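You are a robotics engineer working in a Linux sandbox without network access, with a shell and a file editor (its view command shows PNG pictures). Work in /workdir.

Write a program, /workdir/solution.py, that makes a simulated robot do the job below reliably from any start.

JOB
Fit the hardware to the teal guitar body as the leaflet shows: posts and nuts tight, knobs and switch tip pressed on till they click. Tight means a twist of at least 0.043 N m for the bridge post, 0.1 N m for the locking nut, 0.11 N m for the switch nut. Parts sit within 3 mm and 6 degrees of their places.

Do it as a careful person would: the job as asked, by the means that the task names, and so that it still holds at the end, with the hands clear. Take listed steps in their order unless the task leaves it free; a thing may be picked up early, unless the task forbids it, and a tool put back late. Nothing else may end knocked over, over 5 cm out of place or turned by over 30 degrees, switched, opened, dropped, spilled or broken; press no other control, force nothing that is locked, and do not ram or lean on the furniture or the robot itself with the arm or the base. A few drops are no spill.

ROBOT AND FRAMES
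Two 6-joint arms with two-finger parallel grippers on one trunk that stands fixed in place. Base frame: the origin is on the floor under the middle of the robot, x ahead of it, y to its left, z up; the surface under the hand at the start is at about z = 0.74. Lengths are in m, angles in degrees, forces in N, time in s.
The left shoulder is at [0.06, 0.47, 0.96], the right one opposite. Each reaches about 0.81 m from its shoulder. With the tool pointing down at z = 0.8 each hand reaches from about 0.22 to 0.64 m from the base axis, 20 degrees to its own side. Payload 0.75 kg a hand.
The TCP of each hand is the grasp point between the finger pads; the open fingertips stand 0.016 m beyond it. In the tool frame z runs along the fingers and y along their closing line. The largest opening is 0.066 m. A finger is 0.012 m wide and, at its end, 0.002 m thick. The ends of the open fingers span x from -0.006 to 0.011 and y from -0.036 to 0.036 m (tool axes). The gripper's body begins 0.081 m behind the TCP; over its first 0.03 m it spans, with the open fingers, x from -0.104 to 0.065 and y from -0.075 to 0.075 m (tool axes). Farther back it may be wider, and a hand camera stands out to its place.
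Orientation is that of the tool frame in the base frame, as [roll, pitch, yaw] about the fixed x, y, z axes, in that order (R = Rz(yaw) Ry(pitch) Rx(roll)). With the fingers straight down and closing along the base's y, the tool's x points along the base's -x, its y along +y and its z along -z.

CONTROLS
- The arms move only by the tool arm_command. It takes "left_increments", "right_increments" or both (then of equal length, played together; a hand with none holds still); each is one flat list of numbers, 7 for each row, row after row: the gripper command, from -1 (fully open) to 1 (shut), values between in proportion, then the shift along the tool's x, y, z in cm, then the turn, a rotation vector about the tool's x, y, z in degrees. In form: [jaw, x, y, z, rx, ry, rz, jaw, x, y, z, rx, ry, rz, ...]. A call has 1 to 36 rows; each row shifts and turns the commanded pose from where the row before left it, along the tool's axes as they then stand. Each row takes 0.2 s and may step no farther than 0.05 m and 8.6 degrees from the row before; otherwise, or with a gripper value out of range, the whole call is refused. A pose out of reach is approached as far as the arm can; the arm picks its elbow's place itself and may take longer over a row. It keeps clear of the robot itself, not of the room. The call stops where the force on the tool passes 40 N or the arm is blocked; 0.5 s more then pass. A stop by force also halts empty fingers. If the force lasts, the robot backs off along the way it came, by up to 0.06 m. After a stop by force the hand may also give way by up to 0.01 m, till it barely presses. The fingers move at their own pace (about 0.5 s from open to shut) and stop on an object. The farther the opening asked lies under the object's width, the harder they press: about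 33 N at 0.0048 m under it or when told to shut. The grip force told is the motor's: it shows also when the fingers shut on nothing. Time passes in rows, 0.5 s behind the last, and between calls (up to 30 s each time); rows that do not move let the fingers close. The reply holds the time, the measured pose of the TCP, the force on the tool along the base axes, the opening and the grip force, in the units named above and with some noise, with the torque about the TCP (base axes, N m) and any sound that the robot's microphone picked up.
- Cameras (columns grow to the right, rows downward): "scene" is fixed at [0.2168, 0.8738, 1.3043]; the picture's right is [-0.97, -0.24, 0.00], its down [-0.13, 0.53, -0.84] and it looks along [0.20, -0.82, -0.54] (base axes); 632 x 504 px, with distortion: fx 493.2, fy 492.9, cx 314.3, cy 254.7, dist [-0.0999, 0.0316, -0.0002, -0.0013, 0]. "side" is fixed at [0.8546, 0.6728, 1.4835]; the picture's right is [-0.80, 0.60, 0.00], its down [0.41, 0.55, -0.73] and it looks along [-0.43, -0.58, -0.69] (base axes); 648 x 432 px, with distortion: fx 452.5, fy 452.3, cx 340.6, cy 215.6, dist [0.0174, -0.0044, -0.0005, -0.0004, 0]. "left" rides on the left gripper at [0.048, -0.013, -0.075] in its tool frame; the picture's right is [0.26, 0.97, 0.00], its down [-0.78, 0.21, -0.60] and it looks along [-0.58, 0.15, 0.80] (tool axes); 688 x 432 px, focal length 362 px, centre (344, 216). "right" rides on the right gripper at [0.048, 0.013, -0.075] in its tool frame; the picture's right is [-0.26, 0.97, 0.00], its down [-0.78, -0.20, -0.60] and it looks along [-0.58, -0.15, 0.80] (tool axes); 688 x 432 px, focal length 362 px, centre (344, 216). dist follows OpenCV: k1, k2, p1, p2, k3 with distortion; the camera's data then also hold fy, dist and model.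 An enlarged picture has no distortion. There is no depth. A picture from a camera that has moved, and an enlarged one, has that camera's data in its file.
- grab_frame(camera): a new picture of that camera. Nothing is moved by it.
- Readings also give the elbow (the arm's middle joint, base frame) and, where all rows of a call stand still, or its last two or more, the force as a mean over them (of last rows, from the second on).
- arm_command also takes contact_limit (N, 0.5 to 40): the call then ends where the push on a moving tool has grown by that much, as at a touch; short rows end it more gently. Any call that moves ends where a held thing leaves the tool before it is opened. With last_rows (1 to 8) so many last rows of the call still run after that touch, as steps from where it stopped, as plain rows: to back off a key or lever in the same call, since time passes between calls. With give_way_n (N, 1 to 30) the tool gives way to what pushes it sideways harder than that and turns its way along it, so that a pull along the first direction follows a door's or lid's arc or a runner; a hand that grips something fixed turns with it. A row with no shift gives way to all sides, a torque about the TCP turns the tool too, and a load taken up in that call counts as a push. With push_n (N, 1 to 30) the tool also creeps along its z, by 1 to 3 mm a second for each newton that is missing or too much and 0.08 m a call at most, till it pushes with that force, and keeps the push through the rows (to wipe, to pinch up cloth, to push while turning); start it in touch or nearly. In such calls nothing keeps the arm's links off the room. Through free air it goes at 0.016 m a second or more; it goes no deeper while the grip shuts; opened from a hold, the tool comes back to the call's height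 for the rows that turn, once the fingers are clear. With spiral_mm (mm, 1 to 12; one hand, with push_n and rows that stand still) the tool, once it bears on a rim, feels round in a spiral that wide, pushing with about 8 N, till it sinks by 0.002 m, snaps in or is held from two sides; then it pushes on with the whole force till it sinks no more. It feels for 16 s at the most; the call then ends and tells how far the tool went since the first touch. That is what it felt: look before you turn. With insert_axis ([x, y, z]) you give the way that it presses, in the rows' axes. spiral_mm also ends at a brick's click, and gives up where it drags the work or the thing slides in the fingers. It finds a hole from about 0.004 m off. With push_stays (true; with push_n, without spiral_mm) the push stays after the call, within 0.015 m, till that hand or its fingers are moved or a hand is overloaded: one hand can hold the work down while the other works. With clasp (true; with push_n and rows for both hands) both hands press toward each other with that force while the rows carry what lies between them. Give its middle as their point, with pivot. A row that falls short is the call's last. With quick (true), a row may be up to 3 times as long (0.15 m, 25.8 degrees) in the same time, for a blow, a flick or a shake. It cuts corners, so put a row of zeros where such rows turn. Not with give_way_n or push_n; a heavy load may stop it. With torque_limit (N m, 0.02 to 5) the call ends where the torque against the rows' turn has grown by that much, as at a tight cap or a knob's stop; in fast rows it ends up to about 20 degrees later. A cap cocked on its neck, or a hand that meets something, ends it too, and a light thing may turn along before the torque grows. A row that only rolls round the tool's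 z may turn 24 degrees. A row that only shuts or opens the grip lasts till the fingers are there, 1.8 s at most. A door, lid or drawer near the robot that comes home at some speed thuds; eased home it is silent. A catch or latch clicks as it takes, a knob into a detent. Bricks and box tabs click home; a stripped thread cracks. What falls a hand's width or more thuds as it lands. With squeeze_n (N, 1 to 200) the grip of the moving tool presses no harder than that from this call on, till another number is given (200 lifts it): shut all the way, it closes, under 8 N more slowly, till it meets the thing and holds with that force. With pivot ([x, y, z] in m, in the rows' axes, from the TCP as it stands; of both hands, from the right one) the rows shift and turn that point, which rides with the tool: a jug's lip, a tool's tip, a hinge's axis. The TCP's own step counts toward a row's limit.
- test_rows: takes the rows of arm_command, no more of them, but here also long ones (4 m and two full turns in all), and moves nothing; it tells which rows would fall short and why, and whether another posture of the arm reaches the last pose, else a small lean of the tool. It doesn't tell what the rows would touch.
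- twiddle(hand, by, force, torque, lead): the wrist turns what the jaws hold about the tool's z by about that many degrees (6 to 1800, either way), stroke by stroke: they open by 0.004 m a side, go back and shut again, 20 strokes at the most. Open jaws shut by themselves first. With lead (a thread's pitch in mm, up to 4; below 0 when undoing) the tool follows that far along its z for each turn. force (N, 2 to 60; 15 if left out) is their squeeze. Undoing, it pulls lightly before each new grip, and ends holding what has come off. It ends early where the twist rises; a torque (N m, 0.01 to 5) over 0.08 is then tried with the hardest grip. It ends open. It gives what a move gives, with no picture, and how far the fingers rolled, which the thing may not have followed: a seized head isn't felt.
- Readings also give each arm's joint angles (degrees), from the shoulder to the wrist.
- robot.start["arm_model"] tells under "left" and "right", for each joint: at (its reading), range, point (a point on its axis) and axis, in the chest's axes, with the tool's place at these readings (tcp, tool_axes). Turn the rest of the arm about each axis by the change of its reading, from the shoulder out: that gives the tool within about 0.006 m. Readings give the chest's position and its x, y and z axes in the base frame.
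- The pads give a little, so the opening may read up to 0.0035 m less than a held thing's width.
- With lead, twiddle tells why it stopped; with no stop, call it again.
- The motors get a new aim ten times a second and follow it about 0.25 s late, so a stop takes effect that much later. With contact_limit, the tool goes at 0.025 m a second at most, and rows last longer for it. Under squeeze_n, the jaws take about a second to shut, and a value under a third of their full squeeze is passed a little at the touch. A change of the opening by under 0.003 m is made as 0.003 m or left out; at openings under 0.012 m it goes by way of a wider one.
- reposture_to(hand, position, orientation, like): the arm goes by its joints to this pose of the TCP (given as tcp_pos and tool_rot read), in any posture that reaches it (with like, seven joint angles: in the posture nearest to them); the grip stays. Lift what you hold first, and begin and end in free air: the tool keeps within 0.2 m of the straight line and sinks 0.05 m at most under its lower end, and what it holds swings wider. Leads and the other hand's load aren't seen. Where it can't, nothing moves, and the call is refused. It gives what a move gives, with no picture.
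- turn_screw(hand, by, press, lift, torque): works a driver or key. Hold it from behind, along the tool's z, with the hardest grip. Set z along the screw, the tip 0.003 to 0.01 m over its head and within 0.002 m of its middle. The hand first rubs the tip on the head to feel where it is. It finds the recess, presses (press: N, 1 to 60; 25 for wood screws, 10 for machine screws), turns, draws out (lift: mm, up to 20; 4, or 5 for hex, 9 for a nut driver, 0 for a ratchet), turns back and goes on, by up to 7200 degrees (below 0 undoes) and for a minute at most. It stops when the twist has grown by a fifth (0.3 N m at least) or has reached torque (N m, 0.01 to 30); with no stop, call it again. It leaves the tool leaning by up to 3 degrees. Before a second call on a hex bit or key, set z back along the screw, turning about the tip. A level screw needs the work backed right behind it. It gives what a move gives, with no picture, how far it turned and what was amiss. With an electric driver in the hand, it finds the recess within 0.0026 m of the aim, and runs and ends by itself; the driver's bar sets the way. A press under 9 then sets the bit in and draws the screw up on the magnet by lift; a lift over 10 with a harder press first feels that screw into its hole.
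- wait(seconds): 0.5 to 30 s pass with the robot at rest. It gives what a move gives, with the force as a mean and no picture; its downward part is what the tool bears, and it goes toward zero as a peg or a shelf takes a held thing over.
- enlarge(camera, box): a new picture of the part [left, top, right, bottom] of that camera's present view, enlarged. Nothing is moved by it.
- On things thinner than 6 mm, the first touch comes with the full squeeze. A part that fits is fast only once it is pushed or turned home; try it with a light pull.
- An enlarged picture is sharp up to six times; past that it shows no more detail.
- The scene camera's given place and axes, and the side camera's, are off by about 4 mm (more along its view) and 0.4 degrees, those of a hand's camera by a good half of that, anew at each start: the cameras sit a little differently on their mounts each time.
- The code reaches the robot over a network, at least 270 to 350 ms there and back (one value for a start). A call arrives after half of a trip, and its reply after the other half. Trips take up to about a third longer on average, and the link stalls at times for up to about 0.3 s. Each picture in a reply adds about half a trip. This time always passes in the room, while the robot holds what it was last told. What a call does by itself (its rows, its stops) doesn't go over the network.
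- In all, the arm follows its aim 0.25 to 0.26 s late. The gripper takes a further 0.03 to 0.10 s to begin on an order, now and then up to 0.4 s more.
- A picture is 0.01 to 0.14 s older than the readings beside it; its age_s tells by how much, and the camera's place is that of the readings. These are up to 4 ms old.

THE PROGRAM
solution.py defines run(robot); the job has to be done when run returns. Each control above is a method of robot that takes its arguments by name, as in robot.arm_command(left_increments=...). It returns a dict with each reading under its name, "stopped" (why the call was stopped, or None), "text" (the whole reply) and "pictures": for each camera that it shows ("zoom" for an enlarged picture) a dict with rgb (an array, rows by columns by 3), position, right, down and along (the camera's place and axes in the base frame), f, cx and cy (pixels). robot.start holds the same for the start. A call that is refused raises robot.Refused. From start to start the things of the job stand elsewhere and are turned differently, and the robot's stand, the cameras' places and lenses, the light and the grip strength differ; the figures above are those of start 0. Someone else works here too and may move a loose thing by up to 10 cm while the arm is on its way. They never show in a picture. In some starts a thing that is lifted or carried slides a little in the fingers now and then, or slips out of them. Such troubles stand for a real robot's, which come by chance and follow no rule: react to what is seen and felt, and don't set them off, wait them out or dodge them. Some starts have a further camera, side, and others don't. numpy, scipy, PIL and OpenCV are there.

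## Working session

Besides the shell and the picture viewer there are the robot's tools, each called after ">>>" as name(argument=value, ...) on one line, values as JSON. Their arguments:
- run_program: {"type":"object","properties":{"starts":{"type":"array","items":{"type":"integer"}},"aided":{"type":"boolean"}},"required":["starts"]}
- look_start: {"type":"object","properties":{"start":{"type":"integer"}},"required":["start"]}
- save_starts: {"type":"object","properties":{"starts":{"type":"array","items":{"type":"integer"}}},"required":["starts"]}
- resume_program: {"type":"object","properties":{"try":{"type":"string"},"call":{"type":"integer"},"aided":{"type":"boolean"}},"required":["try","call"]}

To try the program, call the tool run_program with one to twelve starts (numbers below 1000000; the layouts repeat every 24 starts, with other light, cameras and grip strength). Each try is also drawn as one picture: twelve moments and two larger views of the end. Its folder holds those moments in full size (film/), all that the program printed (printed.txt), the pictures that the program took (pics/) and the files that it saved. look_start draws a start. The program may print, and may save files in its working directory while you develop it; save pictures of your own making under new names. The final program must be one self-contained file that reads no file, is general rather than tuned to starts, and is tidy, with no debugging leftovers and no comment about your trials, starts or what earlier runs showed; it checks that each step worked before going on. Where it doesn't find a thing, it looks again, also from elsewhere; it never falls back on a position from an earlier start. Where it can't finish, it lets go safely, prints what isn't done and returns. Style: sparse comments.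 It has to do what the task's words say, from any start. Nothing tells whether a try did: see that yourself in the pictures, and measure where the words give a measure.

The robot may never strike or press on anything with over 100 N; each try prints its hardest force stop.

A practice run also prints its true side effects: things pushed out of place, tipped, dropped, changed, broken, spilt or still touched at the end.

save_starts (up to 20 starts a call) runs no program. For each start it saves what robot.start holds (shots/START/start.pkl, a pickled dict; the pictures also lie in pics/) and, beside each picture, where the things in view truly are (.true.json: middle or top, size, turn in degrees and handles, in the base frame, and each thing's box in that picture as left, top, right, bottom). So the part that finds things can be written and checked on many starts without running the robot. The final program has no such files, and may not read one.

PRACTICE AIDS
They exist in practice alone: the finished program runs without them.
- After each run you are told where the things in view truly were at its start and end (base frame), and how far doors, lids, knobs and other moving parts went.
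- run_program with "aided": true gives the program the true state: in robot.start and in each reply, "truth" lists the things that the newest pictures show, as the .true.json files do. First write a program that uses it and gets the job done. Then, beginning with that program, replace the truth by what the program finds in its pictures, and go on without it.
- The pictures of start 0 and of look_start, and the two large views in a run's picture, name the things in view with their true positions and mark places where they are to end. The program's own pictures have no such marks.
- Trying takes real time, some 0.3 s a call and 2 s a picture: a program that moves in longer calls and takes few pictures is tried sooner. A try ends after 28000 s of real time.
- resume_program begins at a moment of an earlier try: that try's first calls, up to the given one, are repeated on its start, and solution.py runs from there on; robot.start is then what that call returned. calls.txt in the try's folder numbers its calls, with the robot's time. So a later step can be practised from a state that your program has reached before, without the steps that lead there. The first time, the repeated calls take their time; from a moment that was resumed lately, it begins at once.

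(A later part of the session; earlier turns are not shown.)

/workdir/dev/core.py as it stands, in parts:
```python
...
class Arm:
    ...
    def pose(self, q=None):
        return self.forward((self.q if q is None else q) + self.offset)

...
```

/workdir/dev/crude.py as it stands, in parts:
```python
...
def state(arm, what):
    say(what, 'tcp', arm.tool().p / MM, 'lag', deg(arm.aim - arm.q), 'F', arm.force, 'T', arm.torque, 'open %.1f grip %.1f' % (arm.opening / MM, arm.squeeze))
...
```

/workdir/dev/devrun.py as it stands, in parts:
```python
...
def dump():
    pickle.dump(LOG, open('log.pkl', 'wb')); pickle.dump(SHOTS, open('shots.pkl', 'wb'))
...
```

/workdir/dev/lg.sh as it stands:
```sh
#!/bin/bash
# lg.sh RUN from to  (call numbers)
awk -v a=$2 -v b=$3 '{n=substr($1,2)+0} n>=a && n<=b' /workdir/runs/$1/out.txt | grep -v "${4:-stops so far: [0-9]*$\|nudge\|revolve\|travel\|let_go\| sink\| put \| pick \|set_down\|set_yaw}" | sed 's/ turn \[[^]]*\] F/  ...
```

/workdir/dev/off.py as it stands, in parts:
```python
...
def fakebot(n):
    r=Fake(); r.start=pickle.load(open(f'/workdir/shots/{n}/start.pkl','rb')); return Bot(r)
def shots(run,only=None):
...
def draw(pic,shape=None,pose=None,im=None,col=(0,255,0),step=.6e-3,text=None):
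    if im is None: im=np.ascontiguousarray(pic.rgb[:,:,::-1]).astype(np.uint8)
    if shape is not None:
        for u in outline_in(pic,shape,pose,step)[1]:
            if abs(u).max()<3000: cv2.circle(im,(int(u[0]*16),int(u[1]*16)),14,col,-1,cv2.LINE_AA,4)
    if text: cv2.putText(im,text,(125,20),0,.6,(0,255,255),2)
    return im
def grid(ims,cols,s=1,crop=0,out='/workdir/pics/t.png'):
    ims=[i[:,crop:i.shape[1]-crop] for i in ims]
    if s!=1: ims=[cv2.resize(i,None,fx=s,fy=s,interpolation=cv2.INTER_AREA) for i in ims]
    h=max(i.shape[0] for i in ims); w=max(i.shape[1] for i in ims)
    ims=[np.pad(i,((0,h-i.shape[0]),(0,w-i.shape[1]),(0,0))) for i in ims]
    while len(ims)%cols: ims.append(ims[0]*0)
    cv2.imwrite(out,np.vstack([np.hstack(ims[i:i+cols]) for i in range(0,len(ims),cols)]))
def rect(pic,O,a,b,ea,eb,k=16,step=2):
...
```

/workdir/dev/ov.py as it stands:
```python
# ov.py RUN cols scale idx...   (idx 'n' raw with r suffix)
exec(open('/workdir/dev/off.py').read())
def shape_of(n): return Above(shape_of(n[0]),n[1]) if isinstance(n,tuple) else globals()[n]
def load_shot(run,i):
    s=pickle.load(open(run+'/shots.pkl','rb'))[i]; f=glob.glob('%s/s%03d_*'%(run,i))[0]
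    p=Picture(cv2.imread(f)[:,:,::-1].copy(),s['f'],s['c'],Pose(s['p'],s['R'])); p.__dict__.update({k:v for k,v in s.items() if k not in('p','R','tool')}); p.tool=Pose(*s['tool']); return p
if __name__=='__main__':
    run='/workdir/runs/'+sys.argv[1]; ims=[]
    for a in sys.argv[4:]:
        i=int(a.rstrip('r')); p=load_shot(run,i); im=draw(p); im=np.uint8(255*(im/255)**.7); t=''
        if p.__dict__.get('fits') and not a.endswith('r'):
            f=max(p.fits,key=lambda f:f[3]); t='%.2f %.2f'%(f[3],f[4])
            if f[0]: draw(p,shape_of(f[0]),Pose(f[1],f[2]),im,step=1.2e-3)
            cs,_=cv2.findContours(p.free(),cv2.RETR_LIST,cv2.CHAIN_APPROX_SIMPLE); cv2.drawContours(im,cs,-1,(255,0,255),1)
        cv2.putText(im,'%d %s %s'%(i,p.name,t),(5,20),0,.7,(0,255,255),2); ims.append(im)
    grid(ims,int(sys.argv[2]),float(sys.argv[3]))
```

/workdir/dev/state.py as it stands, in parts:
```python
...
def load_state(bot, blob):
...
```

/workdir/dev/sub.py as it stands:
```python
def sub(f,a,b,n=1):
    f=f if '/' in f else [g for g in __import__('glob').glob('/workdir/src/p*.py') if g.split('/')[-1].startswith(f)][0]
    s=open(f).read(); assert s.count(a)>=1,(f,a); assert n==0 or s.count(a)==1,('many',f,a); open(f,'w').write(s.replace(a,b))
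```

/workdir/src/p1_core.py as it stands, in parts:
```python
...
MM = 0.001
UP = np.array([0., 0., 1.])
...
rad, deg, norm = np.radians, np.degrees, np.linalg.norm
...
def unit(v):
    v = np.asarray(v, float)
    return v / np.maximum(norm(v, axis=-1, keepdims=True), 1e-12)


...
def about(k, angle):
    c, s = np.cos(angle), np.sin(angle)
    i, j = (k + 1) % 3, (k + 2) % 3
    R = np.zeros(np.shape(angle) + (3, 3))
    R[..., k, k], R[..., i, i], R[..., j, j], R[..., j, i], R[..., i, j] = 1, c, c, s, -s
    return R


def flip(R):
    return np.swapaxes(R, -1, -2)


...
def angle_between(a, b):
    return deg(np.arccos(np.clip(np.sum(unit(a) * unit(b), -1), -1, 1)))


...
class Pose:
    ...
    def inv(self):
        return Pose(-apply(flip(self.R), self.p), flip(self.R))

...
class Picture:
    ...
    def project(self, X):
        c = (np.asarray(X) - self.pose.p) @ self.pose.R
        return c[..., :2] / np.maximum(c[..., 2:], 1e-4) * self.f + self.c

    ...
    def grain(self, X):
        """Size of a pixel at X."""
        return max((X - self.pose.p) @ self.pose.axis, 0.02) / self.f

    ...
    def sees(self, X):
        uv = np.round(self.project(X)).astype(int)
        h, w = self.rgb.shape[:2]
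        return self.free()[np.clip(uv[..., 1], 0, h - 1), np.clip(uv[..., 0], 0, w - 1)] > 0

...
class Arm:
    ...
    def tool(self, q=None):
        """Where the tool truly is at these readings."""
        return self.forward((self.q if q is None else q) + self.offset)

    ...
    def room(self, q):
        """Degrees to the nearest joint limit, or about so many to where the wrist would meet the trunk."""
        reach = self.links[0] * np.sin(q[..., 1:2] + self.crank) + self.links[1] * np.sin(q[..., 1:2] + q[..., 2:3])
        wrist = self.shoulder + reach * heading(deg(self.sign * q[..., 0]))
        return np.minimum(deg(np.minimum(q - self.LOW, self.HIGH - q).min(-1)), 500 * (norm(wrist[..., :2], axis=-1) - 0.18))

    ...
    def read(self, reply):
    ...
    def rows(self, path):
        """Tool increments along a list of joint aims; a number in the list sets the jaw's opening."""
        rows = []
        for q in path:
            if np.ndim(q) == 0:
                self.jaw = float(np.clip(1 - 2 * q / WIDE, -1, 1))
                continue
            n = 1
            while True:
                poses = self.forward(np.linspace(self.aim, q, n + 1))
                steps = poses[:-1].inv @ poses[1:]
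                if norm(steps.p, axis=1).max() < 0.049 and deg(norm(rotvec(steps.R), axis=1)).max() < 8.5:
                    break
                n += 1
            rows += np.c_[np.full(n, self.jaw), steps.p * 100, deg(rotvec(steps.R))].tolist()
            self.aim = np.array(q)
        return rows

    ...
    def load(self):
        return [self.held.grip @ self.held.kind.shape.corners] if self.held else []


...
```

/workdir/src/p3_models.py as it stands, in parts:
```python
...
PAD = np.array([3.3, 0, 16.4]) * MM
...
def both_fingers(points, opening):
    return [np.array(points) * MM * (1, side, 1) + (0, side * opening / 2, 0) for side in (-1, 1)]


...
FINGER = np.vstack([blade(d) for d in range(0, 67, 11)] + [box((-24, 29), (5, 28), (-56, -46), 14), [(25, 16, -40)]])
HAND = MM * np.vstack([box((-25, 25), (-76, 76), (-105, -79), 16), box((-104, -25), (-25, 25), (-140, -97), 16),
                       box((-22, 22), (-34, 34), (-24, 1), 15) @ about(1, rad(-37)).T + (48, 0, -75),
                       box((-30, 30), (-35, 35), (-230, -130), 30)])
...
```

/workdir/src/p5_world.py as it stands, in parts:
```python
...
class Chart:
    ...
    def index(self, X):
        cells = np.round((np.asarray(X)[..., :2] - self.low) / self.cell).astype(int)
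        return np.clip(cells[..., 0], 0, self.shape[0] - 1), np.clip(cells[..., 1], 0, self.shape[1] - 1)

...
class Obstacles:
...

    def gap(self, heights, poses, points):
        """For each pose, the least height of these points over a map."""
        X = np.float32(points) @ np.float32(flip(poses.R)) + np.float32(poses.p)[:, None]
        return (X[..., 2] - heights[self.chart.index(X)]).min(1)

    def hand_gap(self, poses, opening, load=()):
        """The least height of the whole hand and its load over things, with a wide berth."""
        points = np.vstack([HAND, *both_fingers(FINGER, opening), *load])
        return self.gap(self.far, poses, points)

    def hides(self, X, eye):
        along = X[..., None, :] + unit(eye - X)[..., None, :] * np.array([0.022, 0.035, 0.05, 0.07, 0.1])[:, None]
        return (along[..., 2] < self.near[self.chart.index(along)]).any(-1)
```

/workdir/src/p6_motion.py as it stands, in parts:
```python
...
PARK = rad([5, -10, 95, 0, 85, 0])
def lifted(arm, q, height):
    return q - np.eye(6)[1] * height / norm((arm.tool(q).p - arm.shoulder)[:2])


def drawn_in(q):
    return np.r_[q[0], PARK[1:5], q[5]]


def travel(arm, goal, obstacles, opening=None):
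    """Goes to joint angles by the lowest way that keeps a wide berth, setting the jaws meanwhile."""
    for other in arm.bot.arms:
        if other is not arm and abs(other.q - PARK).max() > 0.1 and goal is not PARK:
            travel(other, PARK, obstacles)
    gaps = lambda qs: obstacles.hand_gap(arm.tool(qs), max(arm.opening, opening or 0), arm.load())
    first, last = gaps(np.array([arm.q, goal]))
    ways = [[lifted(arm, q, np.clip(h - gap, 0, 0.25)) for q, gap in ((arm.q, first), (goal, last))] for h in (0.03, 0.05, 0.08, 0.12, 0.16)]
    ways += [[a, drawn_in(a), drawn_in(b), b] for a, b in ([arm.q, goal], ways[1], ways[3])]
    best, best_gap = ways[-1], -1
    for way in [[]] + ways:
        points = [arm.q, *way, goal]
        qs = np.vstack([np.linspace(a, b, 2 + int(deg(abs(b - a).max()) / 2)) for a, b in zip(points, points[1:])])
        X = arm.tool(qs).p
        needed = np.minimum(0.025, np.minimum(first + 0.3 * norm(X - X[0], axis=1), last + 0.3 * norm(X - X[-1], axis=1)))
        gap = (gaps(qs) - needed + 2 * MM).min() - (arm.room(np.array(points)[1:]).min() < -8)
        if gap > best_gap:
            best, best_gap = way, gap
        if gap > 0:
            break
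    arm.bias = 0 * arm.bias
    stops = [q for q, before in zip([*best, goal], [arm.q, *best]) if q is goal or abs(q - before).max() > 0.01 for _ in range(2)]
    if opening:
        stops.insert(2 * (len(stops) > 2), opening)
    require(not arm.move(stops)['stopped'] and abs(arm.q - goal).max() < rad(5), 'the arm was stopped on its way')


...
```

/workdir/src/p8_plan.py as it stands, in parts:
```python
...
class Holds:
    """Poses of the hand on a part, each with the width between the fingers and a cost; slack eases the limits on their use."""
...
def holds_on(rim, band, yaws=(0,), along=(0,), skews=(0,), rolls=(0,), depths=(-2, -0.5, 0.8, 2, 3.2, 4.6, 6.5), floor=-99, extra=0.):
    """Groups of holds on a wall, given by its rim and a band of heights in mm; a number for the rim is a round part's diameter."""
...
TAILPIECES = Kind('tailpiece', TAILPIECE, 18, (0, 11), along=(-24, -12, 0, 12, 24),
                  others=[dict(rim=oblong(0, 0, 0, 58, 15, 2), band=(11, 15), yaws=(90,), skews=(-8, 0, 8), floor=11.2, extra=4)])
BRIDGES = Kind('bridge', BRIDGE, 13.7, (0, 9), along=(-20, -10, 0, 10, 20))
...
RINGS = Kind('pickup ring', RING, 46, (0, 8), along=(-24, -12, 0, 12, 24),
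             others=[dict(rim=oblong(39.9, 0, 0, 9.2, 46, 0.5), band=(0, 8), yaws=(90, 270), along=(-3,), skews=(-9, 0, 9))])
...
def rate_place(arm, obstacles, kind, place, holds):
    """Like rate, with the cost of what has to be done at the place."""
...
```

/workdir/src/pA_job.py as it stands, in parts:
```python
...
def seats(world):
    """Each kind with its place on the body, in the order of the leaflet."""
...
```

```bash
cd /workdir; cat >> dev/off.py <<'E'
def world_of(run,call=None):
    run='/workdir/runs/'+run; n=int(run.split('start')[-1]); b=fakebot(n%24)
    return load_state(b,open(run+('/state_%d.bin'%call if call else '/state.bin'),'rb').read())
def log_of(run): return pickle.load(open('/workdir/runs/'+run+'/log.pkl','rb'))
def truth_at(L,call,name=''):
    return [(t['name'],t['centre'],t['size'],t['yaw'],t['tilt']) for t in L[call-1]['r'].get('truth',[]) if name in t['name']]
E
cat > /tmp/a.py <<'E'
exec(open('/workdir/dev/off.py').read())
w=world_of('029_start25',1016); L=log_of('029_start25'); arm=w.bot.right
arm.q=L[1055]['qs'][1]; arm.opening=.0444; goal=rad([61,45,75,-48,49,-96])
part=[p for p in w.parts if p.kind is RINGS][0]; print([p.pose.p for p in w.parts if p.kind is RINGS])
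part=[p for p in w.parts if p.kind is RINGS and p.pose.p[0]>.5][0]
part.grip=arm.tool().inv@Pose((.4678,-.3327,.7714),about(2,rad(-113))); part.pose=None; arm.held=part
obstacles=w.obstacles()
gaps = lambda qs: obstacles.hand_gap(arm.tool(qs), arm.opening, arm.load())
first, last = gaps(np.array([arm.q, goal])); print(first,last)
ways = [[lifted(arm, q, np.clip(h - gap, 0, 0.25)) for q, gap in ((arm.q, first), (goal, last))] for h in (0.03, 0.05, 0.08, 0.12, 0.16)]
ways += [[a, drawn_in(a), drawn_in(b), b] for a, b in ([arm.q, goal], ways[1], ways[3])]
for way in [[]] + ways:
    points = [arm.q, *way, goal]
    qs = np.vstack([np.linspace(a, b, 2 + int(deg(abs(b - a).max()) / 2)) for a, b in zip(points, points[1:])])
    X = arm.tool(qs).p
    needed = np.minimum(0.025, np.minimum(first + 0.3 * norm(X - X[0], axis=1), last + 0.3 * norm(X - X[-1], axis=1)))
    g=gaps(qs) - needed + 2 * MM
    print(len(qs),g.argmin(),g.min()/MM,gaps(qs).min()/MM,arm.room(np.array(points)[1:]).min(), X[g.argmin()], (gaps(qs)/MM).astype(int)[:12])
E
OMP_NUM_THREADS=1 python /tmp/a.py
```

```text
[array([ 0.51, -0.34,  0.74]), array([ 0.38, -0.23,  0.74])]
-0.27690268 0.0020968318
75 0 2.0 -276.90265 25.500000000000004 [ 0.45 -0.37  0.79] [-276 -265 -265    0   13   10    7    5    2    0   -3   -6]
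97 0 2.0 -276.90265 24.977541740130523 [ 0.45 -0.37  0.79] [-276 -255 -244 -234 -223 -212  -84  -74  -63  -53  -42  -32]
98 0 2.0 -276.90265 24.977541740130523 [ 0.45 -0.37  0.79] [-276 -255 -244 -234 -223 -212  -84  -74  -63  -53  -42  -32]
99 0 2.0 -276.90265 24.977541740130523 [ 0.45 -0.37  0.79] [-276 -255 -244 -234 -223 -212  -84  -74  -63  -53  -42  -32]
101 0 2.0 -276.90265 24.977541740130523 [ 0.45 -0.37  0.79] [-276 -255 -244 -234 -223 -212  -84  -74  -63  -53  -42  -32]
103 0 2.0 -276.90265 24.977541740130523 [ 0.45 -0.37  0.79] [-276 -255 -244 -234 -223 -212  -84  -74  -63  -53  -42  -32]
142 0 2.0 -276.90265 24.977541740130523 [ 0.45 -0.37  0.79] [-276 -276 -276 -257 -249 -125 -116 -107  -98  -88   68   79]
159 0 2.0 -276.90265 24.977541740130523 [ 0.45 -0.37  0.79] [-276 -255 -244 -234 -223 -212  -84  -74  -63  -53  -42  -32]
161 0 2.0 -276.90265 24.977541740130523 [ 0.45 -0.37  0.79] [-276 -255 -244 -234 -223 -212  -84  -74  -63  -53  -42  -32]
```

```bash
cd /workdir; cat > /tmp/a.py <<'E'
exec(open('/workdir/dev/off.py').read())
for run,call in (('029_start36',958),('029_start25',1016)):
    w=world_of(run,call)
    S=[s for k,s in seats(w) if k is RINGS]
    for seat in S:
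        print(run,seat.pose.p)
        for name,holds in (('usual',RINGS.holds),('ends',Holds(*holds_on(**RINGS.others[0])))):
            for slack in (0,2,4):
                holds.slack=np.broadcast_to(slack,holds.costs.shape)
                for arm in w.bot.arms:
                    c=rate_place(arm,w.obstacles(),RINGS,seat,holds).min(0)+holds.costs
                    i=c.argmin(); print('  ',name,slack,arm.side,np.isfinite(c).sum(),'%.2f'%c.min(), 'lean %.0f'%angle_between(holds.hands[i].axis,-UP), holds.hands[i]@PAD/MM) if np.isfinite(c.min()) else None
        RINGS.holds.slack=np.zeros(len(RINGS.holds.costs))
E
OMP_NUM_THREADS=1 python /tmp/a.py
```

```text
029_start36 [0.49 0.03 0.79]
   usual 0 left 96 0.83 lean 23 [-0.19  0.    4.46]
   usual 2 left 134 0.79 lean 23 [-0.19  0.    4.46]
   usual 2 right 4 2.42 lean 30 [-25.     0.     5.73]
   usual 4 left 172 0.75 lean 23 [-0.19  0.    4.46]
   usual 4 right 12 2.14 lean 30 [25.    0.    5.73]
029_start36 [ 0.49 -0.07  0.79]
   usual 0 right 341 0.37 lean 15 [0.21 0.   3.23]
   usual 2 left 6 3.11 lean 45 [25.41  0.    5.41]
   usual 2 right 357 0.37 lean 15 [0.21 0.   3.23]
   usual 4 left 13 3.11 lean 45 [25.41  0.    5.41]
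   usual 4 right 386 0.37 lean 15 [0.21 0.   3.23]
029_start25 [0.49 0.04 0.79]
   usual 0 left 123 0.82 lean 23 [-0.19  0.    4.46]
   usual 0 right 5 1.74 lean 38 [25.22  0.    5.59]
   usual 2 left 159 0.78 lean 23 [-0.19  0.    4.46]
   usual 2 right 10 1.70 lean 38 [25.22  0.    5.59]
   usual 4 left 191 0.74 lean 23 [-0.19  0.    4.46]
   usual 4 right 22 1.66 lean 38 [25.22  0.    5.59]
029_start25 [ 0.5  -0.06  0.79]
   usual 0 right 366 0.36 lean 15 [0.21 0.   3.23]
   usual 2 left 3 3.13 lean 45 [25.41  0.    5.41]
   usual 2 right 396 0.36 lean 15 [0.21 0.   3.23]
   usual 4 left 12 3.13 lean 45 [25.41  0.    5.41]
   usual 4 right 411 0.36 lean 15 [0.21 0.   3.23]
```

```bash
cd /workdir; cat > /tmp/a.py <<'E'
exec(open('/workdir/dev/off.py').read())
import os
best={}
for run in sorted(glob.glob('/workdir/runs/02[4-9]_*')):
    if not os.path.exists(run+'/shots.pkl'): continue
    for i,s in enumerate(pickle.load(open(run+'/shots.pkl','rb'))):
        if not s.get('fits') or s['name'] not in('spot','check_load'): continue
        f=max(s['fits'],key=lambda f:f[3])
        if f[0] in('TAILPIECE','BRIDGE','PICKUP','RING','GUARD') and f[3]>.45:
            e=unit(Pose(f[1],f[2]).inv@s['p']); best.setdefault(f[0],[]).append((e[2],abs(e[1]),run,i,f))
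pickle.dump(best,open('/tmp/flats.pkl','wb'))
exec(open('/workdir/dev/ov.py').read().split('if __name__')[0].split('\n',2)[2])
ims=[]
for k,v in best.items():
    v.sort(key=lambda x:x[0]); print(k,len(v),[round(x[0],2) for x in v[:6]])
    for x in [v[0],v[2],max(v,key=lambda x:x[1])]:
        p=load_shot(x[2],x[3]); im=draw(p); ims.append(np.uint8(255*(im/255)**.7))
grid(ims,3,.62)
E
OMP_NUM_THREADS=1 python /tmp/a.py
```

```text
PICKUP 72 [np.float64(0.71), np.float64(0.71), np.float64(0.75), np.float64(0.75), np.float64(0.8), np.float64(0.81)]
RING 84 [np.float64(0.42), np.float64(0.42), np.float64(0.5), np.float64(0.5), np.float64(0.51), np.float64(0.51)]
GUARD 33 [np.float64(0.42), np.float64(0.43), np.float64(0.43), np.float64(0.43), np.float64(0.43), np.float64(0.43)]
TAILPIECE 63 [np.float64(0.38), np.float64(0.38), np.float64(0.39), np.float64(0.43), np.float64(0.43), np.float64(0.6)]
BRIDGE 25 [np.float64(0.84), np.float64(0.84), np.float64(0.84), np.float64(0.84), np.float64(0.85), np.float64(0.85)]
```

View /workdir/pics/t.png

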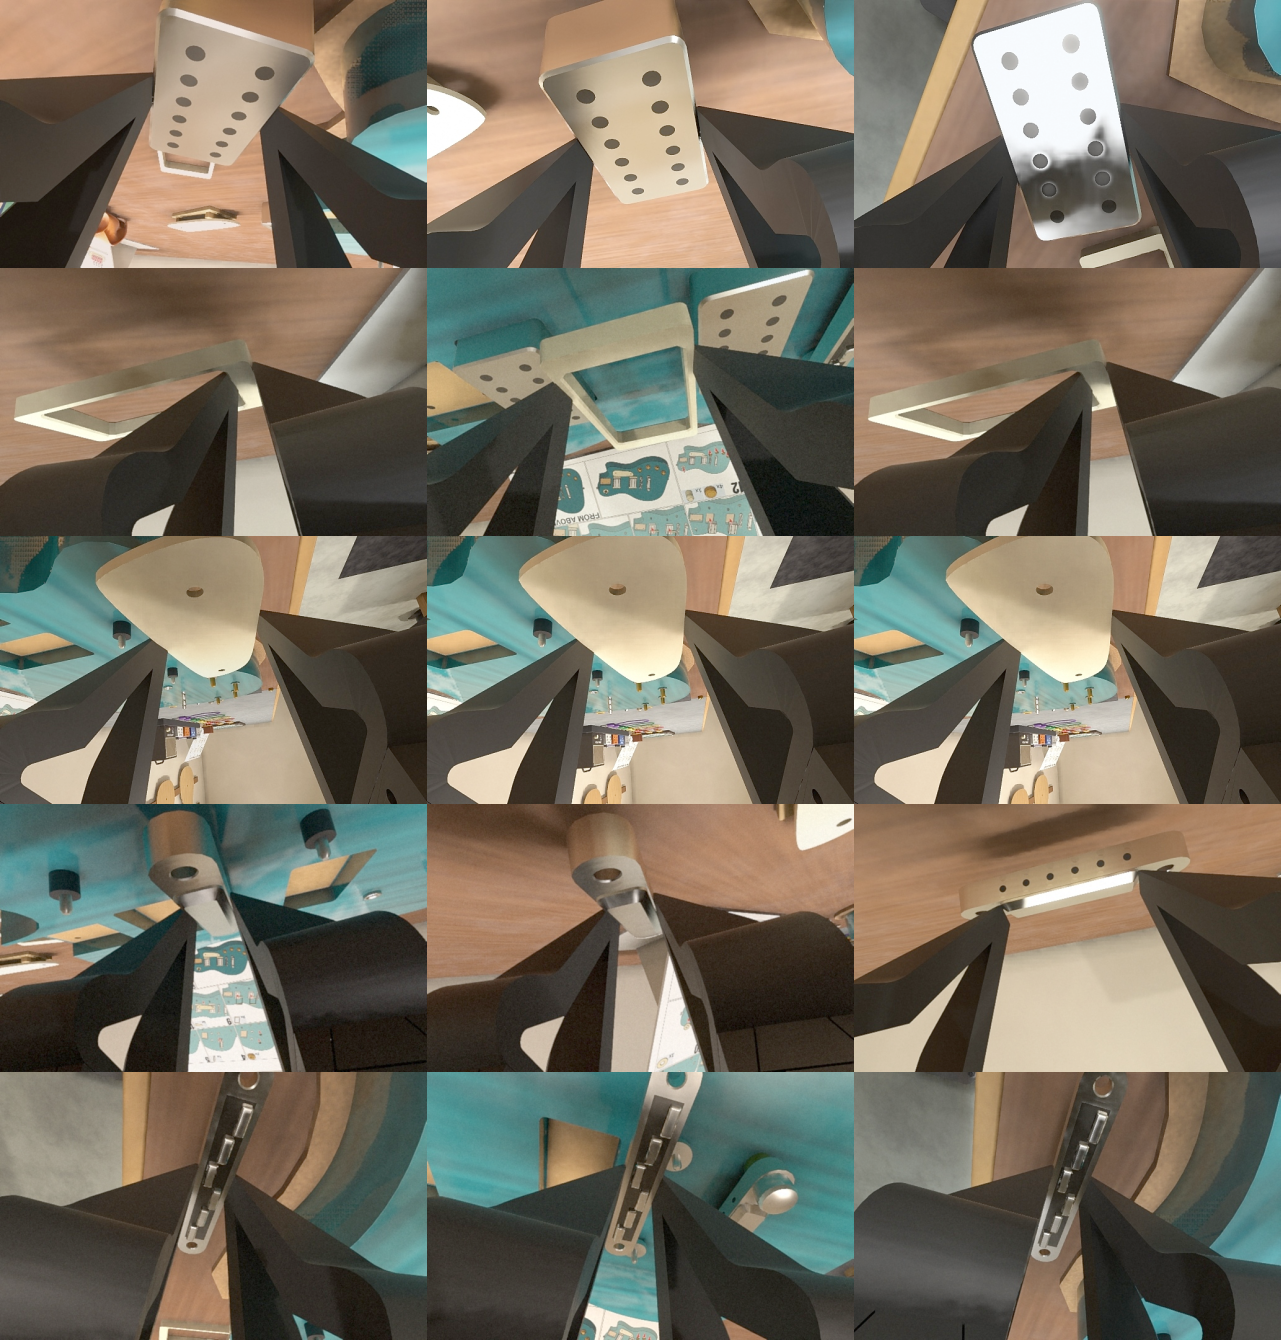

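```bash
cd /workdir; cat > /tmp/a.py <<'E'
exec(open('/workdir/dev/off.py').read())
ims=[]
for run,call,X,cs in (('029_start29',1631,(0.335,0.413,0.753),(1631,1790)),('029_start26',1210,(0.406,0.038,0.796),(1221,1470))):
    P=[p for p in shots('/workdir/runs/'+run) if cs[0]<=p.call<=cs[1]]; X=np.array(X)
    print(run,[(p.i,p.name[:3]) for p in P if p.sees(X)])
    Q=sorted([p for p in P if p.sees(X)],key=lambda p:p.grain(X))[:6]
    for p in Q:
        u,v=p.project(X).astype(int); r=int(.035/p.grain(X)); im=np.pad(draw(p),((r,r),(r,r),(0,0)))[v:v+2*r,u:u+2*r]; im=cv2.resize(np.uint8(255*(im/255)**.7),(300,300),interpolation=cv2.INTER_CUBIC)
        cv2.putText(im,'%d %s %.2f'%(p.i,p.name,p.grain(X)/MM),(5,20),0,.6,(0,255,255),2); ims.append(im)
grid(ims,4)
E
OMP_NUM_THREADS=1 python /tmp/a.py; head -21 runs/029_start29/out.txt | grep -i "knob\|tip"
```

```text
029_start29 [(163, 'sea'), (164, 'sea'), (170, 'sea'), (171, 'sea'), (191, 'exa'), (192, 'exa'), (194, 'exa'), (197, 'exa'), (201, 'exa'), (202, 'exa'), (204, 'exa'), (205, 'exa'), (207, 'exa'), (208, 'exa')]
029_start26 [(145, 'sea'), (148, 'sea'), (150, 'sea'), (151, 'sea'), (152, 'exa'), (153, 'exa'), (154, 'exa'), (161, 'exa'), (162, 'exa'), (163, 'exa'), (197, 'sea'), (198, 'sea'), (199, 'sea'), (204, 'sea'), (214, 'sea')]
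[254 453s] knob (array([386.87, 376.79, 757.56]), 0)
[254 453s] knob (array([498.27, 340.98, 757.88]), 0)
[254 453s] knob (array([303.98, 319.3 , 747.61]), 0)
[254 453s] knob None
[254 453s] switch tip (array([627.06, 227.1 , 755.14]), 88)
```

View /workdir/pics/t.png

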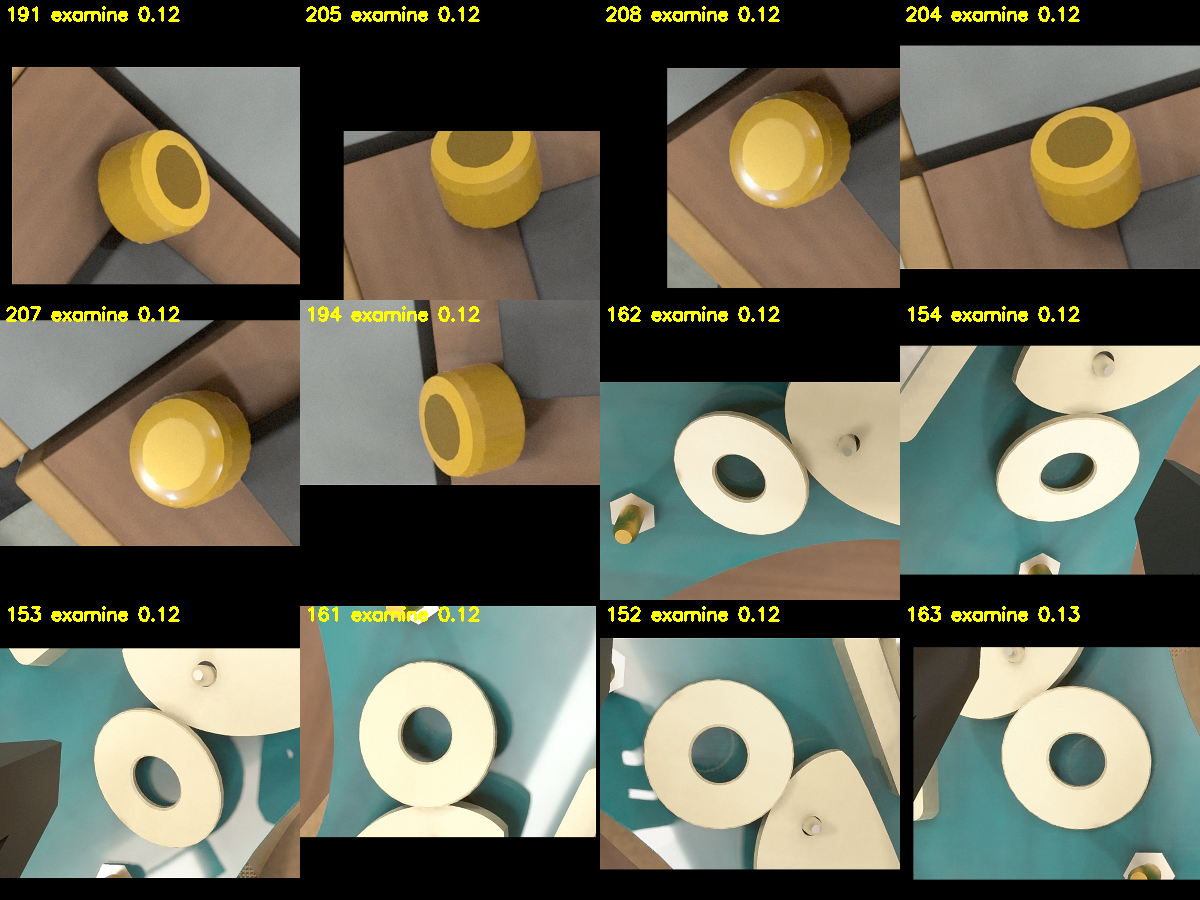

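```bash
cd /workdir; python - <<'E'
import glob,os,collections
for r in sorted(glob.glob('runs/*')):
    c=collections.Counter(os.path.basename(f)[5:-4].rstrip('0123456789_') for f in glob.glob(r+'/s[0-9]*.jpg'))
    k={n:v for n,v in c.items() if n not in('spot','check_load','aim_by')}
    if k and int(r[5:8])>=13: print(r[5:],k)
E
cat dev/x2.py; nproc; free -g | head -2
```

```text
013_start0 {'wide': 32}
013_start1 {'wide': 32}
013_start13 {'wide': 32}
013_start15 {'wide': 32}
013_start17 {'wide': 32}
013_start18 {'wide': 32}
013_start21 {'wide': 32}
013_start23 {'wide': 32}
013_start4 {'wide': 32}
013_start5 {'wide': 32}
013_start8 {'wide': 32}
013_start9 {'wide': 32}
014_start18 {'cav': 4, 'switch': 4, 'ring': 4, 'pickup': 4, 'gpin': 4, 'guard': 4, 'bush': 4, 'leaf': 3}
015_start4 {'nut_tw': 11, 'nut': 2, 'stud': 2, 'nut_left': 1, 'nut_up': 1, 'stud_over': 1, 'nut_on': 1, 'nut_shut': 1}
016_start4 {'nut_tw': 10, 'after': 9, 'nut': 2, 'stud': 2, 'nut_up': 1, 'stud_over': 1, 'nut_shut': 1}
017_start4 {'spiral': 4, 'nut': 2, 'stud': 2, 'nut_up': 1, 'nut_tw': 2, 'stud_over': 1, 'after': 1, 'nut_shut': 1}
021_start18 {'bridge': 5, 'washer': 5, 'post': 5, 'tail': 5, 'pot': 5, 'tip': 5, 'snut': 5, 'leaf': 1}
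021_start4 {'nut_tw': 8, 'after': 7, 'nut': 2, 'stud': 2, 'nut_up': 1, 'stud_over': 1, 'nut_shut': 1}
022_start10 {'wide': 36}
022_start11 {'wide': 36}
022_start12 {'wide': 36}
022_start14 {'wide': 36}
022_start16 {'mark': 85, 'wide': 36, 'speck': 51}
022_start19 {'wide': 36}
022_start2 {'wide': 36}
022_start20 {'wide': 36}
022_start22 {'wide': 36}
022_start3 {'wide': 36}
022_start6 {'wide': 36}
022_start7 {'wide': 36, 'speck': 72, 'mark': 85}
023_start16 {'height_of': 22}
023_start4 {'search': 58}
023_start7 {'height_of': 26, 'examine': 12}
023_start9 {'examine': 3}
024_start16 {'sunk': 10, 'pressed': 4}
024_start18 {'sunk': 10, 'pressed': 4}
024_start4 {'sunk': 2, 'confirm': 3}
024_start7 {'examine': 88, 'search': 45}
024_start9 {'examine': 12, 'pressed': 2, 'sunk': 8, 'search': 8, 'confirm': 3}
025_start16 {'examine': 12, 'search': 8, 'sunk': 2, 'pressed': 2, 'confirm': 3}
025_start18 {'pressed': 2, 'sunk': 2}
025_start4 {'pressed': 2, 'sunk': 2}
025_start7 {'confirm': 33}
025_start9 {'sunk': 2, 'pressed': 2}
026_start16 {'sunk': 12, 'threaded': 2}
026_start4 {'threaded': 2, 'pressed': 2, 'confirm': 3, 'sunk': 4}
026_start7 {'sunk': 6, 'threaded': 2, 'pressed': 2}
026_start9 {'confirm': 1, 'sunk': 8, 'threaded': 2}
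027_start16 {'follow_body': 19, 'examine': 6, 'confirm': 12}
027_start9 {'confirm': 9, 'search': 23, 'examine': 3}
028_start1 {'search': 55, 'confirm': 28}
028_start12 {'examine': 45, 'search': 42, 'confirm': 3}
028_start17 {'search': 10, 'confirm': 12}
028_start20 {'examine': 82, 'search': 22, 'confirm': 15}
029_start24 {'search': 117, 'examine': 141, 'confirm': 14}
029_start25 {'search': 228, 'examine': 476, 'follow_body': 4, 'confirm': 27}
029_start26 {'search': 235, 'examine': 524, 'follow_body': 4, 'confirm': 15}
029_start27 {'confirm': 3, 'follow_body': 4, 'examine': 3}
029_start29 {'search': 314, 'examine': 344, 'follow_body': 8, 'confirm': 3}
029_start30 {'search': 284, 'confirm': 29, 'examine': 57}
029_start36 {'confirm': 72, 'search': 8, 'examine': 6}
029_start44 {'search': 105, 'examine': 49, 'confirm': 22}
def view(bot, cam, X, half, name):
    d = bot.robot.start['pictures'][cam]; P = camera_pose(d); c = P.inv @ X
    u, v, h = d['cx'] + d['f'] * c[0] / c[2], d['cy'] + d['f'] * c[1] / c[2], half * d['f'] / c[2]
    H, W = d['rgb'].shape[:2]; w = h * W / H
    u = np.clip(u, w, W - w); v = np.clip(v, h, H - h)
    z = bot.call('enlarge', camera=cam, box=[float(x) for x in (u - w, v - h, u + w, v + h)])['pictures']['zoom']
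    p = Picture(z['rgb'], z['f'], (z['cx'] - .5, z['cy'] - .5), camera_pose(z)); p.arm = bot.left; p.q = bot.left.q; p.opening = bot.left.opening; p.tool = bot.left.tool()
    return keep(name, p)
2
               total        used        free      shared  buff/cache   available
Mem:               3           0           3           0           0           3
```

```bash
cd /workdir; cat dev/sub.py; cat > /tmp/e.py <<'E'
exec(open('/workdir/dev/sub.py').read())
sub('p6','''    gaps = lambda qs: obstacles.hand_gap(arm.tool(qs), max(arm.opening, opening or 0), arm.load())
    first, last = gaps(np.array([arm.q, goal]))
    ways = [[lifted(arm, q, np.clip(h - gap, 0, 0.25)) for q, gap in ((arm.q, first), (goal, last))] for h in (0.03, 0.05, 0.08, 0.12, 0.16)]
    ways += [[a, drawn_in(a), drawn_in(b), b] for a, b in ([arm.q, goal], ways[1], ways[3])]
    best, best_gap = ways[-1], -1
    for way in [[]] + ways:
        points = [arm.q, *way, goal]
        qs = np.vstack([np.linspace(a, b, 2 + int(deg(abs(b - a).max()) / 2)) for a, b in zip(points, points[1:])])
        X = arm.tool(qs).p
        needed = np.minimum(0.025, np.minimum(first + 0.3 * norm(X - X[0], axis=1), last + 0.3 * norm(X - X[-1], axis=1)))
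        gap = (gaps(qs) - needed + 2 * MM).min() - (arm.room(np.array(points)[1:]).min() < -8)
        if gap > best_gap:
''','''    tips = np.vstack([*both_fingers(FINGER[:8], max(arm.opening, opening or 0)), *arm.load()])
    points = np.vstack([HAND, *both_fingers(FINGER, max(arm.opening, opening or 0)), *arm.load()])
    ends = list(zip((arm.q, goal), obstacles.gap(obstacles.far, arm.tool(np.array([arm.q, goal])), tips)))
    ways = [[lifted(arm, q, np.clip(h - gap, 0, 0.25)) for q, gap in ends] for h in (0.03, 0.045, 0.06, 0.08, 0.11, 0.15, 0.2)]
    ways += [[a, drawn_in(a), drawn_in(b), b] for a, b in ([arm.q, goal], ways[2], ways[4], ways[6])]
    best, best_gap = ways[-1], -1
    for way in [[]] + ways:
        stops = np.array([arm.q, *way, goal])
        qs = np.vstack([np.linspace(a, b, 2 + int(deg(abs(b - a).max()) / 1.3)) for a, b in zip(stops, stops[1:])])
        gap = obstacles.berth(arm.tool(qs), points) - (arm.room(stops[1:]).min() < -8)
        if gap > best_gap:
''')
sub('p5','''    def gap(self, heights, poses, points):
        """For each pose, the least height of these points over a map."""
        X = np.float32(points) @ np.float32(flip(poses.R)) + np.float32(poses.p)[:, None]
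        return (X[..., 2] - heights[self.chart.index(X)]).min(1)

    def hand_gap(self, poses, opening, load=()):
        """The least height of the whole hand and its load over things, with a wide berth."""
        points = np.vstack([HAND, *both_fingers(FINGER, opening), *load])
        return self.gap(self.far, poses, points)
''','''    def gap(self, heights, poses, points):
        """For each pose, the least height of these points over a map."""
        X = np.float32(points) @ np.float32(flip(poses.R)) + np.float32(poses.p)[:, None]
        return (X[..., 2] - heights[self.chart.index(X)]).min(1)

    def hand_gap(self, poses, opening, load=()):
        """The least height of the whole hand and its load over things, with a wide berth."""
        points = np.vstack([HAND, *both_fingers(FINGER, opening), *load])
        return self.gap(self.far, poses, points)

    def berth(self, path, points):
        """By how much points that ride along a path keep clearer than they must: at first as at its ends, then widely."""
        X = points @ flip(path.R) + path.p[:, None]
        gaps, wide_gaps = (X[..., 2] - heights[self.chart.index(X)] for heights in (self.wide, self.far))
        gone = norm((X - X[[0, -1], None])[..., :2], axis=-1)
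        needed = np.minimum(np.where(gone < 0.03, gaps[[0, -1], None] + 0.3 * gone, 1).min(0), 8 * MM)
        return min((gaps - needed).min(), (wide_gaps - 0.025)[gone.min(0) > 0.07].min(initial=1)) + 2 * MM
''')
sub('p1',"max() < 0.049 and","max() < (0.03 if self.held else 0.049) and")
E
python /tmp/e.py; cat > /tmp/a.py <<'E'
exec(open('/workdir/dev/off.py').read())
import re
# replay all travels of a run offline: which way is chosen, how clear is it
for run in ('029_start25','029_start27','029_start29'):
    L=log_of(run); calls=sorted(int(re.findall(r'_(\d+)\.bin',f)[0]) for f in glob.glob('runs/%s/state_*.bin'%run))
    T=[(int(m[1]),m[2]) for m in re.finditer(r'\[(\d+) \d+s\] +travel \d+s +(left|right)',open('runs/%s/out.txt'%run).read())]
    cur=None; res=[]
    for c,side in T[:150]:
        k=max([x for x in calls if x<c],default=None)
        if k!=cur or not res: w=world_of(run,k); cur=k; ob=w.obstacles()
        arm=getattr(w.bot,side); i=int(side=='right')
        for a in w.bot.arms: a.q=PARK.copy()
        arm.q=L[c-2]['qs'][i]; goal=L[c-1]['qs'][i]; arm.opening=L[c-1]['r'][side+'_opening']
        g=[]; b0=ob.berth; Obstacles.berth2=Obstacles.berth
        ob.berth=lambda *a: (g.append(Obstacles.berth(ob,*a)),g[-1])[1]
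        def mv(stops): arm.q=goal; return {'stopped':None}
        arm.move=mv; t=time.time(); travel(arm,goal,ob); res.append((len(g),max(g),time.time()-t))
    res=np.array(res); print(run,np.bincount(res[:,0].astype(int)),'bad',[(T[j][0],round(res[j,1]/MM)) for j in np.where(res[:,1]<0)[0]],res[:,2].mean())
E
OMP_NUM_THREADS=1 python /tmp/a.py
```

```text
def sub(f,a,b,n=1):
    f=f if '/' in f else [g for g in __import__('glob').glob('/workdir/src/p*.py') if g.split('/')[-1].startswith(f)][0]
    s=open(f).read(); assert s.count(a)>=1,(f,a); assert n==0 or s.count(a)==1,('many',f,a); open(f,'w').write(s.replace(a,b))
029_start25 [  0 111  10  13   9   4   2   0   1] bad [] 0.0112850554784139
029_start27 [ 0 42 10  7 12  6  4  1  0  2] bad [] 0.01912424394062587
029_start29 [  0 107   8  14   9   5   3   0   0   0   0   0   4] bad [(722, -76), (742, -45), (1783, -41), (1785, -106)] 0.01888721466064453
```

```bash
cd /workdir; cat > /tmp/e.py <<'E'
exec(open('/workdir/dev/sub.py').read())
sub('p5',"return min((gaps - needed).min(), (wide_gaps - 0.025)[gone.min(0) > 0.07].min(initial=1)) + 2 * MM","return min((gaps - needed).min() + 2 * MM, (wide_gaps - 0.023)[gone.min(0) > 0.07].min(initial=1) / 30)")
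E
python /tmp/e.py; sed -i "s/'bad',\[(T\[j\]\[0\],round(res\[j,1\]\/MM))/'bad',[(T[j][0],round(res[j,1]\/MM,1))/" /tmp/a.py; OMP_NUM_THREADS=1 python /tmp/a.py; dev/lg.sh 029_start29 715 745 "nudge\|stops so" | head -30
```

```text
029_start25 [  0 111  10  13   9   4   2   0   1] bad [] 0.012471081415812175
029_start27 [ 0 42 10  7 12  6  4  1  0  2] bad [] 0.019400945731571743
029_start29 [  0 107   8  14   9   5   3   0   0   0   0   0   4] bad [(722, np.float64(-2.5)), (742, np.float64(-1.5)), (1783, np.float64(-41.2)), (1785, np.float64(-77.8))] 0.015139808654785156
[716 1291s] travel 3s right q[ -2. 53. 40. -0. 67. -143.] open 66.0 sq 0
[717 1291s] confirm 20s 
[718 1293s] travel 2s right q[ -6. 56. 32. 6. 70. -138.] open 66.0 sq 0
[720 1296s] travel 2s right q[ -1. 53. 39. -15. 74. -134.] open 66.0 sq 0
[722 1300s] travel 5s right q[ 3. 42. 59. -5. 78. -42.] open 66.0 sq 0
[724 1305s] travel 5s right q[-8. 53. 39. 26. 93. 3.] open 66.0 sq 0
[726 1308s] travel 3s right q[ 9. 54. 38. 9. 100. 36.] open 66.0 sq 0
[728 1312s] travel 4s right q[ -1. 57. 32. 32. 76. 108.] open 66.0 sq 0
[730 1315s] travel 3s right q[ 10. 47. 54. -8. 55. 153.] open 66.0 sq 0
[732 1322s] travel 7s right q[ 4. 48. 61. 35. 48. 129.] open 66.0 sq 0
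[735 1327s] travel 5s right q[ 7. 47. 55. 27. 78. 35.] open 66.0 sq 0
[738 1332s] travel 5s right q[ 7. 29. 90. 7. 46. -78.] open 66.0 sq 0
[740 1337s] travel 5s right q[ 25. 41. 74. -27. 39. -155.] open 66.0 sq 0
[741 1337s] examine 22s 
[742 1342s] travel 5s right q[ 2. 59. 34. -24. 83. -149.] open 66.0 sq 0
[744 1346s] travel 4s right q[ 3. 27. 100. 18. 53. -95.] open 66.0 sq 0
```

```bash
cd /workdir; dev/lg.sh 029_start29 1778 1787 "nudge\|stops so" | head -30; cat > /tmp/a.py <<'E'
exec(open('/workdir/dev/off.py').read())
ims=[]
for run in ('029_start29','029_start25'):
    w=world_of(run); h=np.uint8(np.clip((w.obstacles().close-.74)/.2,0,1)**.5*255)[::-1,::-1]; ims.append(cv2.applyColorMap(h,cv2.COLORMAP_JET))
grid(ims,1,.6)
E
OMP_NUM_THREADS=1 python /tmp/a.py
```

```text
[1778 3270s] travel 8s right q[ 25. 36. 87. -30. 47. -36.] open 66.0 sq 0
[1780 3274s] travel 4s right q[ 8. 50. 51. 10. 83. -135.] open 66.0 sq 0
[1783 3289s] travel 15s right q[-31. 58. 45. 23. 43. 137.] open 66.0 sq 0
[1785 3298s] travel 8s right q[ 19. 52. 57. -3. 72. 140.] open 66.0 sq 0
[1786 3298s] examine 51s 
[1786 3298s] hunt 170s 
[1786 3298s] search TROUBLE the knob is nowhere to be seen
```

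View /workdir/pics/t.png

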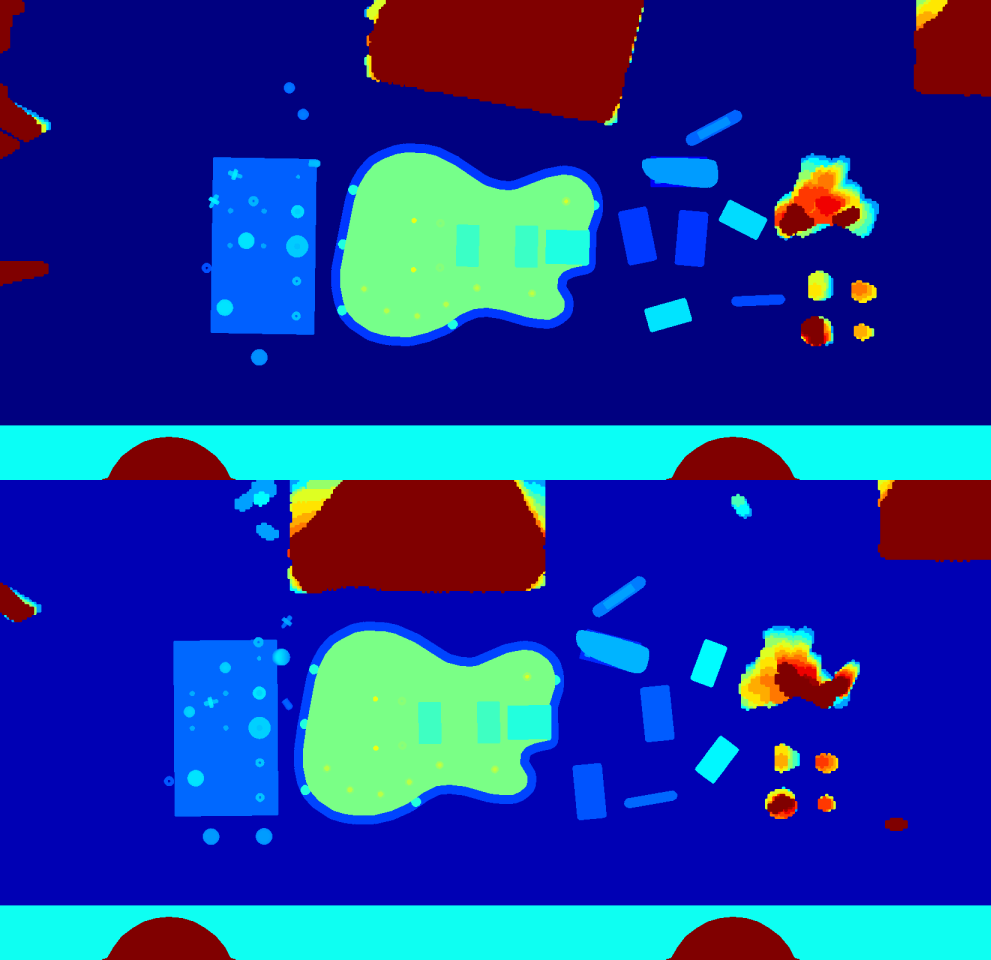

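```bash
cd /workdir; cp -r src /tmp/src_029; cat > /tmp/a.py <<'E'
exec(open('/workdir/dev/ov.py').read().split('if __name__')[0])
best=pickle.load(open('/tmp/flats.pkl','rb'))
ims=[]
x=max(best['TAILPIECE'],key=lambda x:x[1]); p=load_shot(x[2],x[3]); pose=Pose(x[4][1],x[4][2]); e=pose.inv@p.pose.p; s=np.sign(e[1]); print(e)
ims.append(rect(p,pose@(0,s*.009,0),pose.R[:,0],pose.R[:,2],55,(-4,18),k=10,step=2))
# side dots seen in start 44 and 30; bridge sides
for run,i in (('029_start30',36),('029_start30',37)):
    p=load_shot('/workdir/runs/'+run,i); ims.append(draw(p))
grid(ims[:1],1)
# bridge from oblique sweeps
out=[]
for run in ('029_start29','029_start26'):
    w=world_of(run,{'029_start29':1631,'029_start26':1210}[run]); P=[p for p in shots('/workdir/runs/'+run) if p.call>1640]
    for kind in (BRIDGES,TAILPIECES):
        part=[p for p in w.parts if p.kind is kind][0]
        for s in (1,-1):
            X=part.pose@(0,s*kind.width/2,0); n=part.pose.R[:,1]*s
            Q=[p for p in P if p.sees(X+part.pose.R[:,0]*.02) and p.sees(X-part.pose.R[:,0]*.02)]
            q=max(Q,key=lambda p:(unit(p.pose.p-X)@n)/p.grain(X)); out.append(rect(q,X,part.pose.R[:,0],UP,55,(-3,15),k=5.4,step=5))
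cv2.imwrite('/workdir/pics/t2.png',np.vstack([ims[0][:,:1100]]+[np.pad(np.hstack(out[i:i+2]),((0,0),(0,0),(0,0)))[:,:1100] for i in range(0,8,2)]))
E
OMP_NUM_THREADS=1 python /tmp/a.py
```

```text
[-0.01 -0.1   0.04]
```

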